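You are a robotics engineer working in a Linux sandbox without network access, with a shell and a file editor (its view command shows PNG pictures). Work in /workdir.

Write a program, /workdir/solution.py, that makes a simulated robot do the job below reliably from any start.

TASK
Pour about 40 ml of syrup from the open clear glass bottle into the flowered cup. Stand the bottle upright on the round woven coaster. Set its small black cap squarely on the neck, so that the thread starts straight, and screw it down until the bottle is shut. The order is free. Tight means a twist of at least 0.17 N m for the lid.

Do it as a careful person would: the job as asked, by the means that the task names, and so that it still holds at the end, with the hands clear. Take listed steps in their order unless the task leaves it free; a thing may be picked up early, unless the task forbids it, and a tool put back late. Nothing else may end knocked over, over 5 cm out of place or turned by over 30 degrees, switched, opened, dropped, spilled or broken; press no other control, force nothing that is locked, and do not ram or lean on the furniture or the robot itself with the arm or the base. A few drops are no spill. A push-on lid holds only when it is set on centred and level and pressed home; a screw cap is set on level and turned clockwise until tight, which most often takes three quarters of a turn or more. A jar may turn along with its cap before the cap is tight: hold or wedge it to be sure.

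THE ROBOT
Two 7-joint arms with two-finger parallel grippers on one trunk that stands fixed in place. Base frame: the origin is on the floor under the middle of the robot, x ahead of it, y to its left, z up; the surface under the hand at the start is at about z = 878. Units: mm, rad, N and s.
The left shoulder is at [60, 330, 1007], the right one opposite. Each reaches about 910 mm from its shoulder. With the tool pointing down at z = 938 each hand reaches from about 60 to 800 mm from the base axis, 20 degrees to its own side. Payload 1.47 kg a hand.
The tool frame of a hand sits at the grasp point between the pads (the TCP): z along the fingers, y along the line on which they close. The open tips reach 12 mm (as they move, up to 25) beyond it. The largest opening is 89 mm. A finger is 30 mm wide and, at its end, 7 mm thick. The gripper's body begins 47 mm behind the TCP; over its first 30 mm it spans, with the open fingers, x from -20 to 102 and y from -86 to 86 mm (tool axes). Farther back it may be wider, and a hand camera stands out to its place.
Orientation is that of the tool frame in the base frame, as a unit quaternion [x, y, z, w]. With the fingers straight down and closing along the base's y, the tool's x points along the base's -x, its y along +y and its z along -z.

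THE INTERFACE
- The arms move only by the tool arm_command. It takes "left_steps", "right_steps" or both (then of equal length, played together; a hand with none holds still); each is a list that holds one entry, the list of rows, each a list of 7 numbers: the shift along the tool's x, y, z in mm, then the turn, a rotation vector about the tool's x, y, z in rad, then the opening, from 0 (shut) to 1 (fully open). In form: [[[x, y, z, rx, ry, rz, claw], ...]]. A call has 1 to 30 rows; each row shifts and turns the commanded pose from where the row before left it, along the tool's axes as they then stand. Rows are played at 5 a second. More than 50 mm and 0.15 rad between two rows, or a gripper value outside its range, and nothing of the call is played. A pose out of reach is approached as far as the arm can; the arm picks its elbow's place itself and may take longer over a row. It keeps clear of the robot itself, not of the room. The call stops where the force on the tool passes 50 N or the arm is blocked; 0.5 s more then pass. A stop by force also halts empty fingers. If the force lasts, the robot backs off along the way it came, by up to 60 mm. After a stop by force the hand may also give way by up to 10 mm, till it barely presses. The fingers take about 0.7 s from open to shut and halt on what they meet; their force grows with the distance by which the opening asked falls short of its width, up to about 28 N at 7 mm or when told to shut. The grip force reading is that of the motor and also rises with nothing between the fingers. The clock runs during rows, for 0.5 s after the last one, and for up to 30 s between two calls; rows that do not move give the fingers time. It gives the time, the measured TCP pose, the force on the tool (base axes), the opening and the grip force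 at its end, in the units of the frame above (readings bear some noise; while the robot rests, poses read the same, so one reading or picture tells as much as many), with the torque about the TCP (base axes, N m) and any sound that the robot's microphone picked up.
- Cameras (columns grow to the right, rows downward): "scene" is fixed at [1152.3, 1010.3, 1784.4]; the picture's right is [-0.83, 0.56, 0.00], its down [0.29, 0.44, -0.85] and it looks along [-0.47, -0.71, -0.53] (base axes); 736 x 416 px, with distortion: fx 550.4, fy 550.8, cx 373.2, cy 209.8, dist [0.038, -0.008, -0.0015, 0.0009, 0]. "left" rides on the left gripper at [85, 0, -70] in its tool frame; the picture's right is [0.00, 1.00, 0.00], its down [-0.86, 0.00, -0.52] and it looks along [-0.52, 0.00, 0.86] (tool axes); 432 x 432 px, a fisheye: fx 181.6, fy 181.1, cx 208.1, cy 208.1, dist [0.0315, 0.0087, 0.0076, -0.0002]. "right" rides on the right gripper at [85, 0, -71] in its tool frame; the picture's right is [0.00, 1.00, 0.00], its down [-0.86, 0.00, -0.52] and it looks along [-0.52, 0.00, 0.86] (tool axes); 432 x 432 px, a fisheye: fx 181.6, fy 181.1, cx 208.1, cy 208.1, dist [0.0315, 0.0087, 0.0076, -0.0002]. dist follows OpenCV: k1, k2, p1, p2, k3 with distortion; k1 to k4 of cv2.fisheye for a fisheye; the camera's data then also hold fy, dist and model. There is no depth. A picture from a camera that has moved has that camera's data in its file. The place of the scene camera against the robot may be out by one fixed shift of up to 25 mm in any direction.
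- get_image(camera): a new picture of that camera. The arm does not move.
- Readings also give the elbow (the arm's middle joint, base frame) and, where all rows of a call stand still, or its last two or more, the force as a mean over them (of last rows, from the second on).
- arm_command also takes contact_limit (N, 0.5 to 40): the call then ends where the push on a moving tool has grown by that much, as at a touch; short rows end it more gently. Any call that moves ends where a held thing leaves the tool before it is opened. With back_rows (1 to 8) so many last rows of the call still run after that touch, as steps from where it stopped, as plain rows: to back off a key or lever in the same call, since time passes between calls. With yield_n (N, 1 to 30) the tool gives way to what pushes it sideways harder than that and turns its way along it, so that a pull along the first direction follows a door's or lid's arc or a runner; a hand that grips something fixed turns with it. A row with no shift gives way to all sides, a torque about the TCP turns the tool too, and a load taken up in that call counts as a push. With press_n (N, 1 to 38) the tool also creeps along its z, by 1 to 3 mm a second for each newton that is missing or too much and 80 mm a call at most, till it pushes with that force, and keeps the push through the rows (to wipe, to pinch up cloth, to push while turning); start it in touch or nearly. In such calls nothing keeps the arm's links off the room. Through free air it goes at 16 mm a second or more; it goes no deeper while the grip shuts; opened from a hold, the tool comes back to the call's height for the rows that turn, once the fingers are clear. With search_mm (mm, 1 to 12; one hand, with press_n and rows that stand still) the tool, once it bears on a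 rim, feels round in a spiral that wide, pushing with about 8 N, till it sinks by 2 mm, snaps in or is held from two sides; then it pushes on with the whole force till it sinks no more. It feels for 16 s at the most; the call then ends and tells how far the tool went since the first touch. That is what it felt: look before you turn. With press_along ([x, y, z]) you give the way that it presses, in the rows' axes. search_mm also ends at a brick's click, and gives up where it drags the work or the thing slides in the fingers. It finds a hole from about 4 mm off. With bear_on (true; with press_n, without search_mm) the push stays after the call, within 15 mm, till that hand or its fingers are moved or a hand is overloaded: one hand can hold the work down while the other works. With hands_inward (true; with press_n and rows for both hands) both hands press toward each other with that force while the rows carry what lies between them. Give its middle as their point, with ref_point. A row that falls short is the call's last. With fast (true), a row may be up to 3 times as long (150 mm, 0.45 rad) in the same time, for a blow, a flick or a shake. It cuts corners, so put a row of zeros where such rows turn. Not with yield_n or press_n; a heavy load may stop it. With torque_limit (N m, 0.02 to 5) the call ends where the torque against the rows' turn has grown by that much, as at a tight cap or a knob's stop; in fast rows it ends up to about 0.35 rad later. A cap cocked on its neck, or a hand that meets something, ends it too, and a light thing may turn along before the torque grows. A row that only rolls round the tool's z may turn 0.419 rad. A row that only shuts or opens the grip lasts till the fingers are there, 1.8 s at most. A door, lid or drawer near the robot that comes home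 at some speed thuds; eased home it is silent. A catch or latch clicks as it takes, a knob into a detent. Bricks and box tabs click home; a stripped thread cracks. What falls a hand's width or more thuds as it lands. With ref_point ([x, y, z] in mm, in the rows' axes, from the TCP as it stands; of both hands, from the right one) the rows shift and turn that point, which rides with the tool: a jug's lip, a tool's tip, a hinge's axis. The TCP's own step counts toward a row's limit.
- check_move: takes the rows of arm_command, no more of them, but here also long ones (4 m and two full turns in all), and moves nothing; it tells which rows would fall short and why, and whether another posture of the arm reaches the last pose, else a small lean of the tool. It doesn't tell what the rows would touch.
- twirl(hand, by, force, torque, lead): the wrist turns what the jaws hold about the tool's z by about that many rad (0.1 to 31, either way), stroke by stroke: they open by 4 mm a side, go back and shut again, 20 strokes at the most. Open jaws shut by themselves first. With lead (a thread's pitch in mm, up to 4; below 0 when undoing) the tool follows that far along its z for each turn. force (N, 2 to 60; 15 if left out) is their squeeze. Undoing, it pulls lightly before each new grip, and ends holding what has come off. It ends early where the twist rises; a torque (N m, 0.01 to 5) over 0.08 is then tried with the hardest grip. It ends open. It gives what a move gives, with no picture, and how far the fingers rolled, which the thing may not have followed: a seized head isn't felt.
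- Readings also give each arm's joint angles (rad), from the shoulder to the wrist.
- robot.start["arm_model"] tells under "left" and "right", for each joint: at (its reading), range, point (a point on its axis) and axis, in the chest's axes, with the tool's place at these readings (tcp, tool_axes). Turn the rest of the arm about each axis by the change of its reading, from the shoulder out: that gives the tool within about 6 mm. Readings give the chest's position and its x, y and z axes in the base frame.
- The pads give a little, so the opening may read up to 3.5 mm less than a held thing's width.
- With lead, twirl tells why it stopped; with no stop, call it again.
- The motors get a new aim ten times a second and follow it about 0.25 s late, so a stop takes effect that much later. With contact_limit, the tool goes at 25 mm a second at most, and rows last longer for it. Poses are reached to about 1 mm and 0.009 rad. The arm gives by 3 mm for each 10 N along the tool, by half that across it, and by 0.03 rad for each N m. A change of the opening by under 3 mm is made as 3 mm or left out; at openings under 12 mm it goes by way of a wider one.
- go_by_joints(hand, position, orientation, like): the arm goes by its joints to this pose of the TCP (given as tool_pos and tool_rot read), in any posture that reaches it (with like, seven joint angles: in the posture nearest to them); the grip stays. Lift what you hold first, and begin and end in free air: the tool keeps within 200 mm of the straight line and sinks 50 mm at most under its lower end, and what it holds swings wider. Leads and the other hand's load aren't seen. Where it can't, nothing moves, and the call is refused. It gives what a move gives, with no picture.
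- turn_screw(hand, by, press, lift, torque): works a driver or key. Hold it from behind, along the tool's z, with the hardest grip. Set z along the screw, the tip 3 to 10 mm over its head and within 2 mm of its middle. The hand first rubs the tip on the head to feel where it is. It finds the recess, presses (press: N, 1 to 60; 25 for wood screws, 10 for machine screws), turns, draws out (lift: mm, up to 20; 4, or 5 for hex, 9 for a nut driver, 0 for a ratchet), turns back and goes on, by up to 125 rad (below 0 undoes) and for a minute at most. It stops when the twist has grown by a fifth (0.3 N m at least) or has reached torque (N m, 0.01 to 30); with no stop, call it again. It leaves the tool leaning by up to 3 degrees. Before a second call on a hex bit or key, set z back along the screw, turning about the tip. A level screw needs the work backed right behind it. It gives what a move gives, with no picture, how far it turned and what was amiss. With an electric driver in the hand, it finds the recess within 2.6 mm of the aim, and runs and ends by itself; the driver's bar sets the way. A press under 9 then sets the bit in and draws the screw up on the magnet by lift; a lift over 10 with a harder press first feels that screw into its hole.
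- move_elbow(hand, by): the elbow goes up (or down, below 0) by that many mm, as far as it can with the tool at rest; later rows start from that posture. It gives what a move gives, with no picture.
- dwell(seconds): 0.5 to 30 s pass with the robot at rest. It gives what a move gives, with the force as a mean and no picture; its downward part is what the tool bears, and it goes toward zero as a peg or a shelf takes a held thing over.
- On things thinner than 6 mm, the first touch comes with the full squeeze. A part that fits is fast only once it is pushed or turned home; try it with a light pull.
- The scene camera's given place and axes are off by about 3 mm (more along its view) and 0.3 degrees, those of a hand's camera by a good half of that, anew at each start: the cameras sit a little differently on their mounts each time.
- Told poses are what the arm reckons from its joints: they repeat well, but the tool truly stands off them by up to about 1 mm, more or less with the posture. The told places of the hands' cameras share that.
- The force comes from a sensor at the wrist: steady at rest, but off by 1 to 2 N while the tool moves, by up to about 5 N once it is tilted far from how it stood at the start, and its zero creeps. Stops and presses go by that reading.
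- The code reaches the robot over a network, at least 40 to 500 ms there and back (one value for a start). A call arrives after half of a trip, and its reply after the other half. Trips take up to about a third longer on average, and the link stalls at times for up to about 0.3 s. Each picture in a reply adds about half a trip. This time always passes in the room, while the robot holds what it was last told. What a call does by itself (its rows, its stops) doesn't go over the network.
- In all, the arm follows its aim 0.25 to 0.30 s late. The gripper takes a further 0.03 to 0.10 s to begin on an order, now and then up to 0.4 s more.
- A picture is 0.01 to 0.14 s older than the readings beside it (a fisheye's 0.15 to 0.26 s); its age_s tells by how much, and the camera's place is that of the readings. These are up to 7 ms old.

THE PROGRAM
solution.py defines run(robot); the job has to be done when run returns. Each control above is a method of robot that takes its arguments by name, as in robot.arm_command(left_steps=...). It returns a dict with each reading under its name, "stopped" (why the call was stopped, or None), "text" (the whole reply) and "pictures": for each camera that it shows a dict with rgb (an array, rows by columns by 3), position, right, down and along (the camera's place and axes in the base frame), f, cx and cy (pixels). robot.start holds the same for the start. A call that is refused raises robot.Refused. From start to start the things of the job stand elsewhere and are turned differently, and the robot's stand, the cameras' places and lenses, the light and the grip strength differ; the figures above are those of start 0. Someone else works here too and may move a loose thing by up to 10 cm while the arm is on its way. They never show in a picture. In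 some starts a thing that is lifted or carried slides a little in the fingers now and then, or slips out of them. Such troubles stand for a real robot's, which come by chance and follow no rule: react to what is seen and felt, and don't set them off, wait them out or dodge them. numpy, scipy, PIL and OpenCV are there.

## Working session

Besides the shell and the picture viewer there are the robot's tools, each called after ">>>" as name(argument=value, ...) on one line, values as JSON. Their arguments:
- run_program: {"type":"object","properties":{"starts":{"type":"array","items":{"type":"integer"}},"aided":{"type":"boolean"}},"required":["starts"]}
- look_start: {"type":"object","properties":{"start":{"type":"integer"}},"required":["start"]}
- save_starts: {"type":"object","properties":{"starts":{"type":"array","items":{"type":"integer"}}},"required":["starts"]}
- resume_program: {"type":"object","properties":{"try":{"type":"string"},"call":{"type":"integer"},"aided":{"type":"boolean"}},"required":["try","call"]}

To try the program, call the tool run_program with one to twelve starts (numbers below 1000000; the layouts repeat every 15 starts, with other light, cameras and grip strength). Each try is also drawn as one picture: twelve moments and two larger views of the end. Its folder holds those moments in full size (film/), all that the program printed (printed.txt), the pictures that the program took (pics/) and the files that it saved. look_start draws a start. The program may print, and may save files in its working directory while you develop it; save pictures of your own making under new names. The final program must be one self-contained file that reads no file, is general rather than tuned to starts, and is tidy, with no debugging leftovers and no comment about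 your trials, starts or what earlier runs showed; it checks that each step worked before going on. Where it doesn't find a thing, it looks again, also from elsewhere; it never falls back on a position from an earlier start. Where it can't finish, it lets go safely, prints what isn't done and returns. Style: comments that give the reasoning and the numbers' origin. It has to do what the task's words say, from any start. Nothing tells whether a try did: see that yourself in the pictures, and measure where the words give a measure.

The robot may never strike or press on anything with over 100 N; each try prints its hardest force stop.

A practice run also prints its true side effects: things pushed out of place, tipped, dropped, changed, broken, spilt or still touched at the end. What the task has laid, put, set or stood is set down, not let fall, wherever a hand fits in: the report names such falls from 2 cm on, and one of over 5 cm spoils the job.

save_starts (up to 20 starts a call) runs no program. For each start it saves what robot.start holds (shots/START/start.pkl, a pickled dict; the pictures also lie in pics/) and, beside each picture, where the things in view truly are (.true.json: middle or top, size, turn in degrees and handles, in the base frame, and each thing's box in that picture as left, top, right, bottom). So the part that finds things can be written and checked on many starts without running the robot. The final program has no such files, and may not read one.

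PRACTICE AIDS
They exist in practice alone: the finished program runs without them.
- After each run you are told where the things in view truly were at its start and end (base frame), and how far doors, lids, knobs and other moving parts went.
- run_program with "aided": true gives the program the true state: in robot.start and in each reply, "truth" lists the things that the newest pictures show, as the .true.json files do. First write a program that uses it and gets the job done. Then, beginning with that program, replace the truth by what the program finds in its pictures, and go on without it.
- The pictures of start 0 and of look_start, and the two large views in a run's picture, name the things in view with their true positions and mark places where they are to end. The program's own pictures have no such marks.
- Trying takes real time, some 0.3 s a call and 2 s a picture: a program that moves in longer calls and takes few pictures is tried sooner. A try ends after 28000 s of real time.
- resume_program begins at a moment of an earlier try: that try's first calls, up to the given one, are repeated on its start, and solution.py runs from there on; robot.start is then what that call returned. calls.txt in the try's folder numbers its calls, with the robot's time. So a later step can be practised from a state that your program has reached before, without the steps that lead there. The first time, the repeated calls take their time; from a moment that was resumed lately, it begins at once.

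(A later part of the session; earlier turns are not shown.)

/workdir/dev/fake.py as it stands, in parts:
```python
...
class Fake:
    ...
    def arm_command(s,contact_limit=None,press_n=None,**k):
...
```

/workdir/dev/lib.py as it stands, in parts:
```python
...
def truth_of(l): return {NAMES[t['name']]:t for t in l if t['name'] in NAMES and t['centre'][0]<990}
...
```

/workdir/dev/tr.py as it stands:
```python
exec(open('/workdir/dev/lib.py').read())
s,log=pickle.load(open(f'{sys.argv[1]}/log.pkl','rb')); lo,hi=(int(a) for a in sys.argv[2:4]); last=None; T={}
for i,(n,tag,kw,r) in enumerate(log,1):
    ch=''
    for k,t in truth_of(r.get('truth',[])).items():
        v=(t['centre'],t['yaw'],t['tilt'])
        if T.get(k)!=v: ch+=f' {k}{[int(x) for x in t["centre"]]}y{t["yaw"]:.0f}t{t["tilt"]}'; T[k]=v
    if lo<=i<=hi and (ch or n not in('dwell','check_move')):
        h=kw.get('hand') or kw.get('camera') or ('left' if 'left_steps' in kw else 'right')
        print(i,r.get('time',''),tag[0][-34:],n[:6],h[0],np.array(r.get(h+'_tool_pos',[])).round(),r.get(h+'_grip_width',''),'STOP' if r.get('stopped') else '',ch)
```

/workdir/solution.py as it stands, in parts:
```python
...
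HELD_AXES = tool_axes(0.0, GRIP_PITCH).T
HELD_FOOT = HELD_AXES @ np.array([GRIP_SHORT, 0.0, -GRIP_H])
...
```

```bash
cd /workdir; sed -i "s/r.get(h+'_grip_width',''),/r.get(h+'_grip_width',''),r.get(h+'_finger_force',''),r.get(h+'_contact_force',''),/; s/tag\[0\]\[-34:\]/tag[0].replace('>_call','').replace('>move>play','')[-22:]/" dev/tr.py; python3 dev/tr.py runs/010_start13 40 125 | cut -c1-170
```

```text
41 66.9 our>bring_bottle>carry arm_co l [ 645.   99. 1001.] 51.5 27.5 [-0.7, -0.9, -7.3]   bottle[649, 101, 1017]y40t0
42 72.8 ur>set_down>lower>play arm_co l [645.  99. 955.] 51.5 28.2 [-0.4, -0.5, -5.4] STOP  bottle[650, 101, 972]y40t0
44 77.7 e_vantage>go_to_one_of arm_co r [ 359.   -6. 1264.] 89.0 0.1 [-0.3, 0.9, 0.5]  
46  r>look>observe>picture get_im r []     
47 80.6 pour>regrip>grip>play arm_co l [645.  99. 955.] 89.0 0.1 [-0.8, -0.6, -5.0]   bottle[650, 101, 971]y40t0
48 82.1 pour>regrip>close_in arm_co l [599.  72. 995.] 89.0 0.1 [-0.5, -0.1, -3.8]  
50  ose_in>observe>picture get_im l []     
51 85.1 >regrip>shut_on_bottle arm_co l [646.  98. 956.] 89.0 0.1 [-1.3, -0.1, -4.7]  
52 87.0 ut_on_bottle>grip>play arm_co l [645.  98. 956.] 51.5 27.9 [-1.5, 0.0, -4.9]   bottle[650, 101, 972]y40t0
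53 91.9 pour>pulse>carry arm_co l [ 625.  131. 1040.] 51.5 27.5 [-2.1, 0.0, -11.1]   bottle[624, 141, 1043]y34t75
54 93.2 >pulse>observe>picture dwell r [ 359.   -6. 1264.] 89.0 0.1 [-0.2, 1.2, 0.7]   bottle[625, 141, 1042]y34t74
55  >pulse>observe>picture get_im r []     
56 95.6 pour>pulse arm_co l [ 627.  129. 1004.] 51.5 27.8 [-2.7, -0.2, -11.5]   bottle[626, 140, 1005]y32t87
58  pour>pulse get_im r []     
62 103.2 pour>pulse arm_co l [ 626.  131. 1041.] 51.5 27.5 [-1.8, -0.4, -10.9]   bottle[625, 141, 1043]y34t75
63 107.8 pour>pulse>carry arm_co l [645.  99. 998.] 51.5 27.1 [-1.1, -0.6, -7.8]   bottle[649, 100, 1008]y41t2
64 112.8 ur>set_down>lower>play arm_co l [645.  99. 962.] 51.5 27.8 [-0.9, -0.5, -7.5] STOP  bottle[649, 101, 972]y41t2
65 114.3 pour>regrip>grip>play arm_co l [645.  99. 962.] 89.0 0.0 [-0.8, -0.6, -5.1]   bottle[651, 102, 971]y41t0
66 115.8 pour>regrip>close_in arm_co l [600.  72. 996.] 89.0 0.1 [-0.3, -0.2, -3.3]  
68  ose_in>observe>picture get_im l []     
69 118.9 >regrip>shut_on_bottle arm_co l [647. 100. 956.] 89.0 0.1 [-0.8, 0.1, -4.8]  
70 120.8 ut_on_bottle>grip>play arm_co l [646.  99. 956.] 51.5 28.3 [-0.7, 0.1, -4.7]   bottle[652, 102, 971]y40t0
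71 125.7 pour>pulse>carry arm_co l [ 626.  130. 1040.] 51.5 27.8 [-2.6, 0.3, -11.2]   bottle[624, 146, 1044]y33t75
73  >pulse>observe>picture get_im r []     
74 129.6 pour>pulse arm_co l [ 627.  130. 1001.] 51.5 27.7 [-2.6, -0.1, -11.7]   bottle[624, 147, 1002]y30t89
76  pour>pulse get_im r []     
80 137.3 pour>pulse arm_co l [ 626.  131. 1040.] 51.5 28.2 [-2.8, -0.2, -11.2]   bottle[624, 147, 1044]y32t75
81 142.2 pour>pulse>carry arm_co l [ 645.   98. 1000.] 51.5 28.2 [-1.0, -0.7, -7.3]   bottle[650, 101, 1016]y40t1
82 148.0 ur>set_down>lower>play arm_co l [645.  98. 955.] 51.5 28.3 [-1.0, -0.7, -5.2] STOP  bottle[650, 101, 972]y40t0
83 149.1 pour>regrip>grip>play arm_co l [645.  98. 955.] 89.0 0.0 [-0.9, -0.6, -4.9]   bottle[650, 101, 971]y40t0
84 150.7 pour>regrip>close_in arm_co l [600.  73. 995.] 89.0 0.0 [-0.5, -0.2, -3.9]  
86  ose_in>observe>picture get_im l []     
87 153.9 >regrip>shut_on_bottle arm_co l [646.  98. 955.] 89.0 0.0 [-0.8, -0.6, -5.5]  
88 155.9 ut_on_bottle>grip>play arm_co l [646.  98. 955.] 51.5 28.4 [-1.0, -0.3, -5.0]   bottle[650, 100, 972]y40t0
89 160.8 pour>pulse>carry arm_co l [ 625.  130. 1040.] 51.5 27.6 [-2.2, 0.2, -11.0]   bottle[642, 116, 1034]y33t75
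90 162.0 >pulse>observe>picture dwell r [ 359.   -6. 1264.] 89.0 0.1 [-0.2, 0.9, 0.7]   bottle[642, 116, 1035]y32t75
91  >pulse>observe>picture get_im r []     
92 164.9 pour>pulse arm_co l [ 626.  130. 1002.] 51.5 27.7 [-2.4, 0.0, -12.1]   bottle[643, 115, 1003]y30t91
93 166.3 pour>pulse dwell r [ 359.   -6. 1264.] 89.0 0.1 [-0.2, 0.8, 0.9]   bottle[643, 115, 1002]y30t91
94  pour>pulse get_im r []     
98 172.7 pour>pulse arm_co l [ 627.  130. 1040.] 51.5 27.8 [-2.0, 0.2, -11.1]   bottle[644, 115, 1035]y33t75
99 177.2 pour>pulse>carry arm_co l [ 645.   99. 1000.] 51.5 27.8 [-0.6, -0.3, -7.7]   bottle[651, 102, 979]y41t0
100 179.2 ur>set_down>lower>play arm_co l [645.  99. 993.] 51.5 27.3 [-1.0, -0.7, -5.4] STOP  bottle[652, 102, 972]y41t0
101 180.6 pour>regrip>grip>play arm_co l [645.  99. 993.] 89.0 0.1 [-1.0, -0.6, -5.3]   bottle[652, 102, 971]y41t0
102 181.9 pour>regrip>close_in arm_co l [600.  72. 995.] 89.0 0.0 [-0.6, -0.2, -3.7]  
104  ose_in>observe>picture get_im l []     
105 185.2 >regrip>shut_on_bottle arm_co l [646.  99. 954.] 89.0 0.0 [-1.3, -0.4, -4.9]  
106 187.1 ut_on_bottle>grip>play arm_co l [646.  99. 955.] 51.5 27.8 [-1.5, -0.8, -4.9]  
107 192.0 pour>pulse>carry arm_co l [ 626.  131. 1040.] 51.5 28.3 [-2.0, 0.1, -11.4]   bottle[624, 148, 1044]y33t75
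108 193.2 >pulse>observe>picture dwell r [ 359.   -6. 1264.] 89.0 0.0 [-0.1, 0.7, 0.6]   bottle[624, 147, 1045]y32t75
109  >pulse>observe>picture get_im r []     
110 196.1 pour>pulse arm_co l [ 626.  131. 1002.] 51.5 27.6 [-2.9, -0.1, -12.0]   bottle[622, 148, 1002]y30t91
111 197.5 pour>pulse dwell r [ 359.   -6. 1264.] 89.0 0.2 [0.0, 0.9, 0.6]   bottle[622, 148, 1001]y30t91
112  pour>pulse get_im r []     
116 204.0 pour>pulse arm_co l [ 626.  131. 1041.] 51.5 28.2 [-2.4, 0.3, -11.1]   bottle[623, 148, 1045]y33t75
117 208.6 pour>pulse>carry arm_co l [ 645.   98. 1000.] 51.5 27.7 [-1.1, -0.3, -7.4]   bottle[650, 101, 1016]y40t0
118 214.4 ur>set_down>lower>play arm_co l [645.  99. 955.] 51.5 27.7 [-1.1, -0.4, -5.1] STOP  bottle[651, 101, 972]y40t0
119 215.8 pour>regrip>grip>play arm_co l [645.  99. 955.] 89.0 0.0 [-1.0, -0.8, -4.8]   bottle[651, 102, 971]y40t0
120 217.3 pour>regrip>close_in arm_co l [600.  73. 995.] 89.0 0.1 [-0.1, -0.4, -3.5]  
122  ose_in>observe>picture get_im l []     
123 220.3 >regrip>shut_on_bottle arm_co l [647.  99. 955.] 89.0 0.1 [-1.2, -0.5, -4.7]  
124 222.2 ut_on_bottle>grip>play arm_co l [646.  99. 955.] 51.5 27.6 [-1.0, -0.8, -4.9]  
125 227.2 pour>pulse>carry arm_co l [ 626.  130. 1040.] 51.5 28.2 [-2.2, -0.3, -11.5]   bottle[643, 116, 1035]y33t75
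```

```bash
cd /workdir && python3 - <<'E'
exec(open('dev/lib.py').read())
for run in ('010_start13','010_start1'):
    s,log=pickle.load(open(f'runs/{run}/log.pkl','rb'))
    for i,(n,tag,kw,r) in enumerate(log,1):
        if n=='dwell' and 'pulse>observe' in tag[0]:
            t=truth_of(r['truth'])['bottle']; R=Rotation.from_quat(r['left_tool_rot']).as_matrix(); c=HELD_AXES.T@(R.T@(np.array(t['centre'])-r['left_tool_pos'])-HELD_FOOT)
            print(i,c.round(),r['left_mean force'],r['left_wrist_torque'],(HELD_AXES.T@R.T@r['left_wrist_torque']).round(3))
s,log=pickle.load(open(f'runs/010_start13/log.pkl','rb'))
print(np.array(log[88][2]['left_steps'][0]).round(2)[:6]); pickle.dump(log[88][2]['left_steps'][0],open('/tmp/rows.pkl','wb'))
print([k for k in log[89][3] if 'left' in k])
rows=log[88][2]['left_steps'][0]
open('solution.py','w').write(f'''
import numpy as np
from scipy.spatial.transform import Rotation
rows={rows!r}
def run(robot):
    for row in rows:
        r=robot.arm_command(left_steps=[[row]])
        t=[t for t in r['truth'] if t['name']=='syrup bottle'][0]
        R=Rotation.from_quat(r['left_tool_rot']).as_matrix()
        print(r['time'],r['left_tool_pos'][2],(R.T@(np.array(t['centre'])-r['left_tool_pos'])).round(),t['tilt'],r['left_grip_width'],r['left_finger_force'],r['stopped'])
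''')
E
grep -n "^ *10[3-9] \|^ *11[0-2] " runs/010_start13/calls.txt | cut -c1-120
```

```text
54 [-1.  0. 84.] [-2.05, -0.02, -11.17] [0.07, -1.25, -0.01] [-0.56 -0.28 -1.08]
72 [ 0. -0. 91.] [-2.56, 0.25, -11.22] [0.06, -1.27, -0.05] [-0.59 -0.24 -1.1 ]
90 [ 1. -1. 54.] [-2.03, 0.0, -11.3] [0.15, -1.22, 0.0] [-0.48 -0.3  -1.09]
108 [-0. -1. 91.] [-1.96, 0.01, -11.22] [0.05, -1.26, 0.0] [-0.58 -0.29 -1.08]
126 [ 2.  0. 53.] [-2.05, -0.29, -11.43] [0.15, -1.26, 0.04] [-0.5  -0.35 -1.11]
144 [ 3. -0. 56.] [-2.03, 0.08, -11.21] [0.14, -1.2, -0.01] [-0.48 -0.28 -1.07]
54 [-0.  1. 90.] [-0.78, 0.22, -2.28] [-0.08, 0.07, -0.03] [-0.09 -0.01 -0.06]
72 [ 1.  1. 88.] [-0.61, -0.17, -2.38] [-0.07, 0.07, 0.04] [-0.08  0.05 -0.04]
90 [-2.  1. 85.] [-0.51, -0.34, -2.15] [-0.07, 0.1, 0.06] [-0.09  0.08 -0.07]
108 [ 0.  1. 90.] [-0.41, 0.22, -2.45] [-0.06, 0.06, -0.01] [-0.07  0.   -0.05]
126 [ 0.  1. 89.] [-0.59, -0.27, -2.42] [-0.04, 0.07, 0.05] [-0.05  0.06 -0.05]
144 [-0.  1. 91.] [-0.89, -0.49, -2.36] [-0.04, 0.04, 0.05] [-0.05  0.06 -0.02]
[[-12.88   0.05  -7.75  -0.    -0.     0.     0.  ]
 [-12.89   0.06  -7.74  -0.    -0.     0.     0.  ]
 [-12.89   0.08  -7.74  -0.    -0.     0.     0.  ]
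 [ -3.21   0.46  -1.85   0.04  -0.    -0.06   0.  ]
 [ -3.23   0.19  -1.86   0.04   0.    -0.06   0.  ]
 [ -3.23  -0.08  -1.87   0.04   0.    -0.06   0.  ]]
['left_tool_pos', 'left_tool_rot', 'left_contact_force', 'left_mean force', 'left_wrist_torque', 'left_grip_width', 'left_finger_force', 'left_joint angles', 'left_elbow']
103:103 183.1 s dwell
104:104 183.4 s get_image
105:105 185.2 s arm_command
106:106 187.1 s arm_command
107:107 192.0 s arm_command
108:108 193.2 s dwell
109:109 193.4 s get_image
110:110 196.1 s arm_command
111:111 197.5 s dwell
112:112 197.7 s get_image
```

```bash
cd /workdir; ls; ls src dev runs; wc -l src/*; cat src/00_head.py src/10_arm.py
```

```text
__pycache__
dev
pics
runs
shots
solution.py
src
start0
dev:
aid1.py
base.py
build.sh
d1.py
e1.py
e2.py
e3.py
e4.py
e5.py
e6.py
ed.py
f2.sh
fake.py
geo.py
lib.py
logger.py
mk.sh
sheet.py
t1.py
t2.py
t3.py
t4.py
t5.py
t6.py
t7.py
t8.py
tr.py

runs:
002_start13
003_start6
004_start6
005_start6
006_start6
007_start6
008_start0
008_start1
008_start2
009_start6
010_start1
010_start13

src:
00_head.py
10_arm.py
20_body.py
30_view.py
40_find.py
50_ways.py
60_job.py
  143 src/00_head.py
  158 src/10_arm.py
  206 src/20_body.py
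   59 src/30_view.py
   51 src/40_find.py
   69 src/50_ways.py
  459 src/60_job.py
 1145 total
"""Pour 40 ml of syrup into the cup, screw the cap on, stand the bottle on the coaster.

The left hand holds the bottle from the side with its camera underneath, where it
reads the syrup level through the glass. The right hand watches the cup and works
the cap from above. Every route is first rehearsed on a model of the arm, and every
thing is looked at again from close by just before it is used.

Units are mm, rad, N and s, in the robot's base frame, unless a name says otherwise.
"""
from collections import namedtuple
from itertools import product

import cv2
import numpy as np
from scipy import ndimage
from scipy.optimize import minimize
from scipy.spatial.distance import cdist
from scipy.spatial.transform import Rotation

rad = np.radians
UP = np.array([0.0, 0.0, 1.0])
HANDS = ("left", "right")
OTHER = {"left": "right", "right": "left"}
SIDE = {"left": 1.0, "right": -1.0}  # sign of y on a hand's own side

# ---- The things (sizes of the parts, heights from the foot) ----
TABLE = 880.0  # nominal top; whatever is set down or picked low is guided by touch
BOTTLE_A, BOTTLE_B, BOTTLE_H = 37.5, 26.0, 183.0  # half axes of the oval body, height
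SYRUP_A, SYRUP_B, SYRUP_FLOOR = 36.0, 24.5, 4.0  # the same inside the glass
NECK_R = 13.0
RING_R, RING_H = 16.0, 160.0  # the black collar, the only part of the neck that shows well
CUP_R, CUP_H, HANDLE_REACH = 35.0, 68.0, 76.0
CAP_R, CAP_H = 18.0, 22.0
COASTER_R, COASTER_H = 46.0, 6.0
TRAY_R, TRAY_SETBACK = 150.0, 800.0  # the condiment tray, mid-table and this far from the near edge
OVERLAP = 16.0  # of cap and neck when the cap rests on the thread
PITCH = 3.0  # of that thread

# ---- The job ----
AMOUNT = 40.0  # ml
TIGHT = 0.24  # N m: the 0.17 asked for, and a margin for the wrist sensor's error
DRY_TILT, MAX_TILT = 75.0, 104.0  # degrees: nothing runs out yet; the bottle is all but empty
RUN_TIME = 4.0  # s for which the syrup runs at one tilt until it ebbs
HOVER = 30.0  # of the cap over the bottle's mouth on its way there

# ---- The hand ----
FULL_OPENING = 89.0
LENS = np.array([85.0, 0.0, -70.0])  # the hand camera in the tool frame
LENS_TILT = rad(31)  # between its view and the fingers
TIP = 23.0  # how far the tips reach beyond the TCP when about 36 mm apart

# ---- How the bottle is held ----
# At 75 mm the pads are on the straight part of the body (it tapers from 100 mm on)
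# and near its centre of mass. Pitched by 30 degrees and 6 mm short of the axis, the
# camera clears the table by 20 mm and the gripper's body the shoulder by 8 mm.
GRIP_H, GRIP_SHORT, GRIP_PITCH = 75.0, 6.0, rad(30)
BACK_OFF = 100.0  # along the fingers: their tips are then 40 mm clear of the bottle
CARRY_H = 45.0  # low, so that a slip does little harm, yet with room to sag in the grip
POUR_OFFSET = 150.0  # from the cup to the upright bottle: the fingers' linkage clears the handle
TIP_GAP = 3.5  # between the finger tips and the table when they shut on the cap
SAFE_Z = 1220.0  # joint moves sink 50 mm and the camera hangs 105 mm: still over the bottle


class Setback(Exception):
    """A step did not work out; the caller looks again and retries."""


class GiveUp(Exception):
    """The job cannot be finished."""


# ======================================================================= geometry

def heading(azimuth):
    return np.array([np.cos(azimuth), np.sin(azimuth), 0.0])


def azimuth_of(v):
    return float(np.arctan2(v[1], v[0]))


def wrap(angle, period=2 * np.pi):
    return (angle + period / 2) % period - period / 2


def at(place, z):
    """The point at height z over a place."""
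    return np.array([place[0], place[1], z], float)


def apart(a, b):
    """Distance in plan."""
    return float(np.hypot(a[0] - b[0], a[1] - b[1]))


def turn(vector):
    return Rotation.from_rotvec(vector).as_matrix()


def turn_between(R0, R1):
    """Rotation vector from R0 to R1, in the axes of R0."""
    return Rotation.from_matrix(R0.T @ R1).as_rotvec()


def tool_axes(azimuth, pitch):
    """Fingers along `azimuth`, `pitch` below level, closing level, camera underneath."""
    z = heading(azimuth) * np.cos(pitch) - UP * np.sin(pitch)
    y = heading(azimuth + np.pi / 2)
    return np.column_stack([np.cross(y, z), y, z])


def view_pose(target, azimuth, elevation, distance):
    """Tool pose that shows `target` from `elevation`, clear of the fingers.

    They cover the picture from 10 degrees off its middle, so the target is put 8
    degrees to the other side."""
    lens = target - distance * tool_axes(azimuth, elevation)[:, 2]
    R = tool_axes(azimuth, elevation + LENS_TILT - rad(8))
    return lens - R @ LENS, R


def side_grip(foot, azimuth):
    """Tool pose that holds an upright bottle whose foot is at `foot`."""
    return foot + GRIP_H * UP - GRIP_SHORT * heading(azimuth), tool_axes(azimuth, GRIP_PITCH)


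# The held bottle in the tool frame: its foot, and its axes (x ahead, z up its axis).
HELD_AXES = tool_axes(0.0, GRIP_PITCH).T
HELD_FOOT = HELD_AXES @ np.array([GRIP_SHORT, 0.0, -GRIP_H])


def in_steps(start, poses, step, angle):
    """The poses, with enough in between that none is more than a step from the last."""
    (p0, R0), out = start, []
    for p1, R1, *rest in poses:
        w = turn_between(R0, R1)
        n = max(1, int(np.ceil(max(np.linalg.norm(p1 - p0) / step, np.linalg.norm(w) / angle))))
        shares = np.arange(1, n + 1) / n
        for share, R in zip(shares, R0 @ turn(shares[:, None] * w)):
            out.append((p0 + (p1 - p0) * share, R, *rest))
        p0, R0 = p1, R1
    return out


# ===================================================================== arm model

# Balls (x, y, z, radius) in the tool frame that cover the hand, after the gripper's data.
FINGER_BALLS = [(0, s * 47, 2, 16) for s in (-1, 1)]
HAND_BALLS = np.array(
    FINGER_BALLS
    + [(0, s * 52, -30, 17) for s in (-1, 1)] + [(0, s * 72, -55, 14) for s in (-1, 1)]  # linkage
    + [(3, s * 28, -82, 34) for s in (-1, 1)] + [(3, 0, -125, 52), (-35, 0, -100, 27)]  # body
    + [(92, 0, -82, 21), (60, 0, -105, 14)]  # camera and stalk
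    + [(0, 0, -175, 50), (0, 0, -240, 55)], float)  # wrist
LINK_RADII = np.array([65.0, 60.0, 65.0, 70.0, 75.0, 65.0])  # wrist joint to upper arm
BALL_RADII = np.concatenate([HAND_BALLS[:, 3], LINK_RADII])
BOTTLE_BALLS = np.array([(*(HELD_FOOT + HELD_AXES[:, 2] * h), r)
                         for h, r in ((18, 42), (60, 38), (100, 38), (135, 27), (168, 18))])

# Starting guesses that lead to each kind of posture: three places of the elbow,
# and the wrist bent either way to either side.
POSTURE_SEEDS = np.array([
    (j1, 0.2, j3, 1.7, s * j5, j6, s * j7)
    for j1, j3 in ((0.9, -0.6), (0.3, 0.0), (-0.3, 0.6)) for s in (-1, 1)
    for j5, j6, j7 in ((0.7, -0.6, 2.5), (1.9, -0.8, 1.2), (1.2, 0.6, 1.8), (2.4, 0.4, 0.6),
                       (0.1, 1.4, 2.2), (0.1, 1.4, 0.7))])


class Arm:
    """Kinematics of one arm, for many postures at once (arrays of n by 7 angles)."""

    def __init__(self, model, chest, chest_axes):
        self.zero = np.array(model["at"])
        self.low, self.high = np.array(model["range"]).T
        self.points = np.array(model["point"]) @ chest_axes + chest
        axes = np.array(model["axis"]) @ chest_axes
        self.axes = axes / np.linalg.norm(axes, axis=1, keepdims=True)
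        self.tcp = np.array(model["tcp"]) @ chest_axes + chest
        self.tool = Rotation.from_matrix((np.array(model["tool_axes"]) @ chest_axes).T).as_matrix()
        self.cross = np.array([np.cross(np.eye(3), a) for a in self.axes])
        self.shoulder = self.points[1]

    def forward(self, Q):
        """TCP, tool axes, and a point and the direction of each joint's axis."""
        change = (Q - self.zero)[..., None, None]
        turns = np.eye(3) + np.sin(change) * self.cross + (1 - np.cos(change)) * (self.cross @ self.cross)
        R, shift = np.tile(np.eye(3), (len(Q), 1, 1)), np.zeros((len(Q), 3))
        points, axes = np.zeros((2, len(Q), 7, 3))
        for j in range(7):
            points[:, j], axes[:, j] = R @ self.points[j] + shift, R @ self.axes[j]
            R = R @ turns[:, j]
            shift = points[:, j] - R @ self.points[j]
        return R @ self.tcp + shift, R @ self.tool, points, axes

    def solve(self, p, R, Q, rounds, margin):
        """Move Q by least joint motion to the poses, as the robot does. Gives Q, reached."""
        low, high, scale = self.low + margin, self.high - margin, 300.0  # mm that weigh as 1 rad
        for done in range(rounds + 1):
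            tcp, tool, points, axes = self.forward(Q)
            twist = Rotation.from_matrix(R @ tool.transpose(0, 2, 1)).as_rotvec()
            error = np.hstack([(p - tcp) / scale, twist])
            reached = np.linalg.norm(error, axis=1) < 4e-3
            if done == rounds or reached.all():
                return Q, reached
            J = np.concatenate([np.cross(axes, tcp[:, None] - points) / scale, axes], axis=2)
            for _ in range(2):  # the second pass leaves out joints that push against their end
                normal = J.transpose(0, 2, 1) @ J + 1e-3 * np.eye(6)
                step = (J @ np.linalg.solve(normal, error[..., None]))[..., 0]
                J = J * ~((Q <= low) & (step < 0) | (Q >= high) & (step > 0))[..., None]
            step /= np.maximum(1.0, 2 * np.abs(step).max(axis=1, keepdims=True))
            Q = np.clip(Q + step, low, high)

    def postures(self, p, R):
        """Distinct elbow-up postures that reach a pose."""
        Q, good = self.solve(p, R, POSTURE_SEEDS, 40, 0.15)
        good &= (self.forward(Q)[2][:, 3, 2] > self.shoulder[2] + 100) & (np.abs(Q[:, [0, 2]]).max(axis=1) < 2)
        distinct = []
        for q in Q[good]:
            if all(np.abs(q - known).max() > 0.7 for known in distinct):
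                distinct.append(q)
        return distinct

    def balls(self, Q):
        """Centres of the balls that cover hand and arm; also the TCP and tool axes."""
        tcp, tool, points, _ = self.forward(Q)
        elbow, wrist = points[:, 3], points[:, 5]
        links = [wrist + (elbow - wrist) * s for s in (0, 0.3, 0.55, 0.8, 1)] + [(elbow + self.shoulder) / 2]
        hand = tcp[:, None] + HAND_BALLS[:, :3] @ tool.transpose(0, 2, 1)
        return np.concatenate([hand, np.stack(links, axis=1)], axis=1), tcp, tool


# ====================================================================== planning

# A route is a list of (position, axes, mode) with a cost and whatever describes it.
# The mode tells how the bottle counts on the way to that pose.
FREE, CLOSE, LOADED = range(3)  # an obstacle; about to be gripped; riding in the hand
Route = namedtuple("Route", "poses cost about")
Plan = namedtuple("Plan", "cost hand route posture")  # posture None: start as the arm stands
Post = namedtuple("Post", "place radius top")  # an upright cylinder to keep off
MAST = Post(np.array([60.0, 0.0]), 45, 3000)  # between the robot's shoulders
OUTLINES = {  # radius and height of the posts that stand for a thing
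    "bottle": ((BOTTLE_A, 120), (25, BOTTLE_H + 10)),
    "cup": ((CUP_R + 6, CUP_H + 2), (HANDLE_REACH, CUP_H - 6)),  # the handle may point anywhere
    "cap": ((CAP_R + 4, CAP_H),),
    "tray": ((TRAY_R, 310),)}  # with its tall condiments


def gap_to_posts(centres, radii, posts):
    """Smallest gap between each set of balls and the posts."""
    gap = np.full(len(centres), np.inf)
    for post in posts:
        aside = np.linalg.norm(centres[..., :2] - post.place[:2], axis=-1) - post.radius
        above = centres[..., 2] - post.top
        gap = np.minimum(gap, (np.hypot(np.maximum(aside, 0), np.maximum(above, 0)) - radii).min(axis=1))
    return gap


class Room:
    """What one arm has to keep clear of."""

    def __init__(self, things, bottle, robot_posts, other_arm):
        self.things, self.bottle, self.robot_posts, self.other_arm = things, bottle, robot_posts, other_arm

    def gap(self, arm, Q, modes):
        centres, tcp, tool = arm.balls(Q)
        # Tips and linkage go near the table only on purpose, so they are left out of that.
        over_table = (centres[..., 2] - BALL_RADII - TABLE)[:, 4:].min(axis=1)
        between = cdist(centres.reshape(-1, 3), self.other_arm[:, :3]) - self.other_arm[:, 3]
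        gap = np.min([over_table + 10, gap_to_posts(centres, BALL_RADII, self.things),
                      gap_to_posts(centres[:, :-3], BALL_RADII[:-3], self.robot_posts),
                      (between.min(axis=1).reshape(len(Q), -1) - BALL_RADII).min(axis=1)], axis=0)
        gap = np.where(modes == FREE, np.minimum(gap, gap_to_posts(centres, BALL_RADII, self.bottle)), gap)
        load = tcp[:, None] + BOTTLE_BALLS[:, :3] @ tool.transpose(0, 2, 1)
        return np.where(modes == LOADED, np.minimum(gap, gap_to_posts(load, BOTTLE_BALLS[:, 3], self.things)), gap)


def rehearse(arm, room, tracks, Q):
    """Follow each track of poses from its posture; gives a cost, infinite where it fails.

    The robot's own solver differs a little from this one, so routes that come near a
    joint's end, full stretch or an obstacle, or that whip a joint round, cost more."""
    n = len(tracks)
    Q, lengths = np.array(Q), np.array([len(track) for track in tracks])
    margin, gap, bend, whip = np.full(n, 0.5), np.full(n, 25.0), np.full(n, 30.0), np.zeros(n)
    alive = np.ones(n, bool)
    for t in range(lengths.max()):
        live = np.flatnonzero(alive & (lengths > t))
        if not len(live):
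            break
        p, R, modes = (np.array(part) for part in zip(*(tracks[i][t] for i in live)))
        q, reached = arm.solve(p, R, Q[live], 6, 0.02)
        whip[live] = np.maximum(whip[live], np.abs(q - Q[live]).max(axis=1))
        Q[live] = q
        margin[live] = np.minimum(margin[live], np.minimum(q - arm.low, arm.high - q).min(axis=1))
        gap[live] = np.minimum(gap[live], room.gap(arm, q, modes))
        stretch = np.linalg.norm(arm.forward(q)[2][:, 5] - arm.shoulder, axis=1)
        bend[live] = np.minimum(bend[live], 648.0 - stretch)  # upper arm and forearm in line
        alive[live] = reached & (gap[live] > 2) & (bend[live] > 3) & (whip[live] < 1.0)
    cost = 3 * (1 - margin / 0.5) ** 2 + 3 * (1 - gap / 25) ** 2 + 2 * (1 - bend / 30) ** 2 + 2 * whip
    return np.where(alive, cost, np.inf)
```

```bash
cd /workdir; cat src/20_body.py src/30_view.py src/40_find.py
```

```text
# ======================================================================== motion

class Body:
    """The robot with its latest readings, and moves that are planned and checked."""

    def __init__(self, robot):
        self.robot, self.now = robot, robot.start
        chest, axes = np.array(self.now["chest position"]), np.array(self.now["chest axes"])
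        self.arms = {h: Arm(robot.start["arm_model"][h], chest, axes) for h in HANDS}
        self.claw = {h: 1.0 for h in HANDS}
        self.places = {}  # name -> where the thing was last seen standing
        self.carrier = None  # the hand that has lifted the bottle

    # ---- readings

    def call(self, control, **arguments):
        reply = getattr(self.robot, control)(**arguments)
        if "left_tool_pos" in reply:
            self.now = reply
        return reply

    def pose(self, hand):
        return np.array(self.now[hand + "_tool_pos"]), Rotation.from_quat(self.now[hand + "_tool_rot"]).as_matrix()

    def azimuth(self, hand):
        """Where the fingers point in plan (for a hand that closes level)."""
        return azimuth_of(self.pose(hand)[1][:, 1]) - np.pi / 2

    def joints(self, hand):
        return np.array(self.now[hand + "_joint angles"])

    def width(self, hand):
        return self.now[hand + "_grip_width"]

    def picture(self, hand):
        """A new picture. It is up to 0.26 s old and the arm lags, so let the arm settle."""
        self.call("dwell", seconds=0.5)
        picture = self.call("get_image", camera=hand)["pictures"][hand]
        return View(picture, self.pose(hand), self.width(hand), self.balls(OTHER[hand]))

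    # ---- planning

    def balls(self, hand, ahead=()):
        """Balls (x, y, z, radius) that cover an arm and its load, now and along the poses ahead."""
        arm, Q = self.arms[hand], [self.joints(hand)[None]]
        for p, R, *_ in in_steps(self.pose(hand), ahead, 50.0, 0.3):
            Q.append(arm.solve(p, R, Q[-1], 8, 0.02)[0])
        centres, tcp, tool = arm.balls(np.vstack(Q))
        balls = np.dstack([centres, np.tile(BALL_RADII, (len(Q), 1))])
        if self.carrier == hand or ahead:
            load = tcp[:, None] + BOTTLE_BALLS[:, :3] @ tool.transpose(0, 2, 1)
            balls = np.hstack([balls, np.dstack([load, np.tile(BOTTLE_BALLS[:, 3], (len(Q), 1))])])
        return balls.reshape(-1, 4)

    def posts(self, *names):
        return [Post(self.places[name], radius, self.places[name][2] + height)
                for name in names if name in self.places for radius, height in OUTLINES[name]]

    def plans(self, hand, routes, any_posture, ignore=(), others_way=()):
        """The workable ways to follow one of the routes, cheapest first.

        With `any_posture` a route begins with a joint move to its first pose, which
        must be high up; otherwise it begins where the tool is. The things named in
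        `ignore` are no obstacles; the other hand needs room for the poses `others_way`."""
        arm, q_now = self.arms[hand], self.joints(hand)
        options, tracks, known = [], [], {}
        for route in routes:
            if any_posture:
                first = route.poses[0]
                key = tuple(np.round(np.append(first[0], first[1]), 3))
                if key not in known:
                    known[key] = arm.postures(*first[:2])
                postures = known[key]
            else:
                first, postures = self.pose(hand), [None]
            if postures:
                options += [(route, q) for q in postures]
                tracks += [in_steps(first[:2], route.poses, 35.0, 0.16)] * len(postures)
        if not options:
            return []
        robot_posts = [Post(a.shoulder, 65, a.shoulder[2] + 60) for a in self.arms.values()] + [MAST]
        room = Room(self.posts(*({"cup", "cap", "tray"} - set(ignore))), self.posts(*({"bottle"} - set(ignore))),
                    robot_posts, self.balls(OTHER[hand], others_way))
        starts = np.array([q_now if q is None else q for _, q in options])
        costs = rehearse(arm, room, tracks, starts) + 0.1 * np.abs(starts - q_now).max(axis=1)
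        plans = [Plan(cost + route.cost, hand, route, q) for cost, (route, q) in zip(costs, options) if cost < np.inf]
        return sorted(plans, key=lambda plan: plan.cost)

    def shortlist(self, hand, routes, count, ignore=()):
        """What the cheapest routes that work in some posture are about, each once."""
        chosen = {}
        for plan in self.plans(hand, routes, True, ignore):
            chosen.setdefault(id(plan.route.about), plan.route.about)
        return list(chosen.values())[:count]

    def in_reach(self, hand, poses):
        """Ask the robot whether it can follow the poses from where it is."""
        rows = self.rows(hand, poses, 1000.0, 1.6)[:30]
        return "fall short" not in self.call("check_move", **{hand + "_steps": [rows]})["text"]

    def begin(self, plans):
        """Take up the cheapest plan that the robot also finds in reach; gives its route."""
        for plan in sorted(plans, key=lambda plan: plan.cost)[:8]:
            if plan.posture is not None and not self.swing(plan.hand, *plan.route.poses[0][:2], plan.posture):
                continue
            if self.in_reach(plan.hand, plan.route.poses):
                return plan.route
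            if plan.posture is not None:  # the arm has moved, so plans from where it stood are void
                return self.begin([p for p in plans if p.posture is not None and p.cost > plan.cost])
        raise Setback("no clear way for the arm")

    # ---- moves

    def rows(self, hand, poses, step, angle):
        p0, R0 = self.pose(hand)
        rows = []
        for p, R, *_ in in_steps((p0, R0), poses, step, angle):
            rows.append([*map(float, R0.T @ (p - p0)), *map(float, turn_between(R0, R)), self.claw[hand]])
            p0, R0 = p, R
        return rows

    def still(self, hand, n):
        return [[0.0] * 6 + [self.claw[hand]]] * n

    def play(self, hand, rows, **options):
        """Play rows, 30 a call. Gives why they were stopped, or None."""
        for first in range(0, len(rows), 30):
            stopped = self.call("arm_command", **{hand + "_steps": [rows[first:first + 30]]}, **options)["stopped"]
            if stopped and "left the tool" in stopped:
                raise Setback(f"what the {hand} hand held slipped out")
            if stopped:
                return stopped
        return None

    def move(self, hand, poses, step=40.0, angle=0.13):
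        """Follow the poses, at `step` and `angle` a row, and check the arrival."""
        stopped = self.play(hand, self.rows(hand, poses, step, angle))
        p, R = self.pose(hand)
        if stopped or np.linalg.norm(p - poses[-1][0]) > 6 or np.linalg.norm(turn_between(R, poses[-1][1])) > 0.04:
            raise Setback(f"the {hand} hand did not arrive ({stopped or 'out of reach'})")

    def shift(self, hand, by, step=20.0):
        p, R = self.pose(hand)
        self.move(hand, [(p + by, R)], step)

    def lower(self, hand, depth, force, step=2.0):
        """Creep down until something pushes back. Tells whether it did."""
        p, R = self.pose(hand)
        return bool(self.play(hand, self.rows(hand, [(p - depth * UP, R)], step, 0.05), contact_limit=force))

    def grip(self, hand, opening):
        """Open or shut the fingers to `opening` mm; gives the width they stop at."""
        self.claw[hand] = float(np.clip(opening / FULL_OPENING, 0, 1))
        self.play(hand, self.still(hand, 1))
        return self.width(hand)

    def rise(self, hand):
        """Lift an empty hand to where joint moves are safe, drawing in if it is stretched."""
        p, R = self.pose(hand)
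        if p[2] > SAFE_Z - 30:
            return
        inward = -heading(azimuth_of(p - self.arms[hand].shoulder))
        routes = [Route([(at(p + inward * d, SAFE_Z), R, FREE)], abs(d) / 100, None) for d in (0, 60, 120, 200, -60)]
        plans = self.plans(hand, routes, False)
        self.play(hand, self.rows(hand, (plans[0].route if plans else routes[1]).poses, 40.0, 0.13))

    def swing(self, hand, p, R, posture):
        """Joint move of an empty hand to a high pose. Tells whether it got there."""
        self.rise(hand)
        try:
            self.call("go_by_joints", hand=hand, position=p.tolist(),
                      orientation=Rotation.from_matrix(R).as_quat().tolist(), like=posture.tolist())
        except self.robot.Refused:
            return False
        return np.linalg.norm(self.pose(hand)[0] - p) < 10

    def go_to_one_of(self, hand, options, others_way=()):
        """Bring an empty hand to the best of the options (position, axes, cost)."""
        direct = [Route([(p, R, FREE)], cost, None) for p, R, cost in options]
        from_above = [Route([(at(p, max(p[2], SAFE_Z)), R, FREE), (p, R, FREE)], cost + 0.7, None)
                      for p, R, cost in options]
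        route = self.begin(self.plans(hand, direct, False, others_way=others_way)
                           + self.plans(hand, from_above, True, others_way=others_way))
        self.move(hand, route.poses[-1:])

    def take_vantage(self, hand, target, distance, azimuth, others_way=()):
        """Point the camera at `target`: steeply and along `azimuth`, as far as the sight is clear."""
        balls = self.balls(OTHER[hand], others_way)
        posts = [post for post in self.posts("bottle", "cup") if apart(post.place, target) > 20]
        options = []
        for elevation, aside, farther in product((62, 50, 38, 27), (0, 25, -25, 50, -50, 80, -80), (1, 1.3, 1.7)):
            p, R = view_pose(target, azimuth + rad(aside), rad(elevation), distance * farther)
            sight = np.linspace(p + R @ LENS, target, 12)
            gap = min((cdist(sight[:-1], balls[:, :3]) - balls[:, 3]).min(), gap_to_posts(sight[None], 0, posts)[0])
            cost = (62 - elevation) / 15 + abs(aside) / 40 + 4 * (farther - 1) + np.clip(25 - gap, 0, 40) / 6
            options.append((p, R, cost))
        self.go_to_one_of(hand, options, others_way)

    def park(self, hand):
        """Put an empty hand out of the other's way, high on its own side."""
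        side, p = SIDE[hand], self.pose(hand)[0]
        if side * p[1] < 380 or p[0] > 420 or p[2] < SAFE_Z - 30:
            spot = np.array([380.0, side * 400, SAFE_Z + 30])
            self.go_to_one_of(hand, [(spot, tool_axes(-side * rad(a), rad(75)), 0.0) for a in (20, 50, 80)])


# ====================================================================== pictures

class View:
    """A picture of a hand's fisheye camera, with what the robot itself hides left out."""

    def __init__(self, picture, tool_pose, opening, balls):
        self.lens = np.array(picture["position"], float)
        self.axes = np.array([picture["right"], picture["down"], picture["along"]], float)
        self.focal = np.array([picture["f"], picture["fy"]])
        self.middle = np.array([picture["cx"], picture["cy"]])
        self.dist = np.array(picture["dist"], float)
        self.tool_pose = tool_pose
        self.raw = picture["rgb"].astype(np.float32)
        self.rgb = np.where(self.hidden(opening, balls)[..., None], np.float32(np.nan), self.raw)

    def image_radius(self, angle):
        """The fisheye's law: distance from the middle, in focal lengths."""
        return angle * np.polyval([*self.dist[::-1], 1.0], angle ** 2)

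    def hidden(self, opening, balls):
        rows, columns = np.indices(self.raw.shape[:2])
        flat = (np.dstack([columns, rows]) - self.middle) / self.focal
        radius = np.linalg.norm(flat, axis=2) + 1e-9
        angles = np.linspace(0, 1.5, 200)
        angle = np.interp(radius, self.image_radius(angles), angles)
        rays = np.dstack([flat * (np.sin(angle) / radius)[..., None], np.cos(angle)]) @ self.axes
        hidden = radius > 1.17  # the edge of the image circle
        # The own hand: follow each ray to the near and the far face of the fingers.
        own = rays @ self.tool_pose[1]
        tip = np.interp(opening, (50, FULL_OPENING), (TIP, 12)) + 2  # they draw back as they open
        for face in (16.0, 8.0, 0.0, -8.0, -16.0):
            reach = (LENS[0] - face) / np.maximum(-own[..., 0], 1e-3)
            aside, ahead = np.abs(own[..., 1] * reach) - opening / 2, LENS[2] + own[..., 2] * reach
            finger = (aside > -3) & (aside < 13 + 0.7 * np.maximum(-ahead, 0)) & (ahead < tip)
            hidden |= finger | (ahead < -33)
        for *centre, r in balls:
            to_ball = centre - self.lens
            hidden |= rays @ to_ball > np.sqrt(max(to_ball @ to_ball - r * r, 0))
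        return hidden

    def sample(self, points, masked=True):
        """Colours at a 2-D array of points; NaN where they cannot be seen."""
        local = (points - self.lens) @ self.axes.T
        off = np.linalg.norm(local[..., :2], axis=-1) + 1e-9
        scale = self.image_radius(np.minimum(np.arctan2(off, local[..., 2]), 1.5)) / off
        pixels = (self.middle + self.focal * local[..., :2] * scale[..., None]).astype(np.float32)
        return cv2.remap(self.rgb if masked else self.raw, pixels, None, cv2.INTER_LINEAR, borderValue=(np.nan,) * 3)


def grid(x_range, y_range, step, z):
    """Points of a level plane, indexed by x and y."""
    x, y = np.meshgrid(np.arange(*x_range, step), np.arange(*y_range, step), indexing="ij")
    return np.dstack([x, y, np.full(x.shape, float(z))])


def patch(centre, half, step, z):
    return grid((centre[0] - half, centre[0] + half), (centre[1] - half, centre[1] + half), step, z)


# ================================================================ finding things

class Table(namedtuple("Table", "near right left")):
    """The edges of the table top, which is square to the robot."""

    @property
    def tray(self):
        return np.array([self.near + TRAY_SETBACK, (self.right + self.left) / 2, TABLE])

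    def margin(self, points):
        """How far the points lie inside the edges and off the tray."""
        x, y = points[..., 0], points[..., 1]
        off_tray = np.hypot(x - self.tray[0], y - self.tray[1]) - TRAY_R
        return np.min([x - self.near, y - self.right, self.left - y, off_tray], axis=0)


def tints(rgb, bare):
    """Logarithmic brightness, redness and blueness against the colour of the bare table.

    Exposure and colour cast drop out. The 12 grey levels keep the grain of dark pixels small."""
    r, g, b = np.moveaxis(np.log((rgb + 12) / (bare + 12)), -1, 0)
    return (r + g + b) / 3, r - g, b - g


def find_table(views):
    """The plain top ends at a rim of dark red wood; the floor and the chairs are red too."""
    points = grid((220, 900), (-640, 640), 4, TABLE)
    x, y = points[:, 0, 0], points[0, :, 1]
    plain, seen = np.zeros((2, *points.shape[:2]))
    for view in views:
        rgb = view.sample(points)
        middle = rgb[x > 420][:, np.abs(y) < 120].reshape(-1, 3)
        middle = middle[np.isfinite(middle[:, 0])]
        if len(middle) > 500:
            bright, red, _ = tints(rgb, np.median(middle, axis=0))
            plain += (bright > -0.5) & (red < 0.13)
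            seen += np.isfinite(bright)

    def stretch(share, values, inside):
        runs, _ = ndimage.label(share > 0.5)
        run = runs[np.searchsorted(values, inside)]
        return values[runs == run][[0, -1]] if run else None

    across = stretch(plain[x > 380].sum(axis=0) / (seen[x > 380].sum(axis=0) + 1), y, 0)
    if across is None or across[1] - across[0] < 400:
        return None
    on = (y > across[0]) & (y < across[1])
    along = stretch(plain[:, on].sum(axis=1) / (seen[:, on].sum(axis=1) + 1), x, 480)
    return None if along is None else Table(along[0], *across)
```

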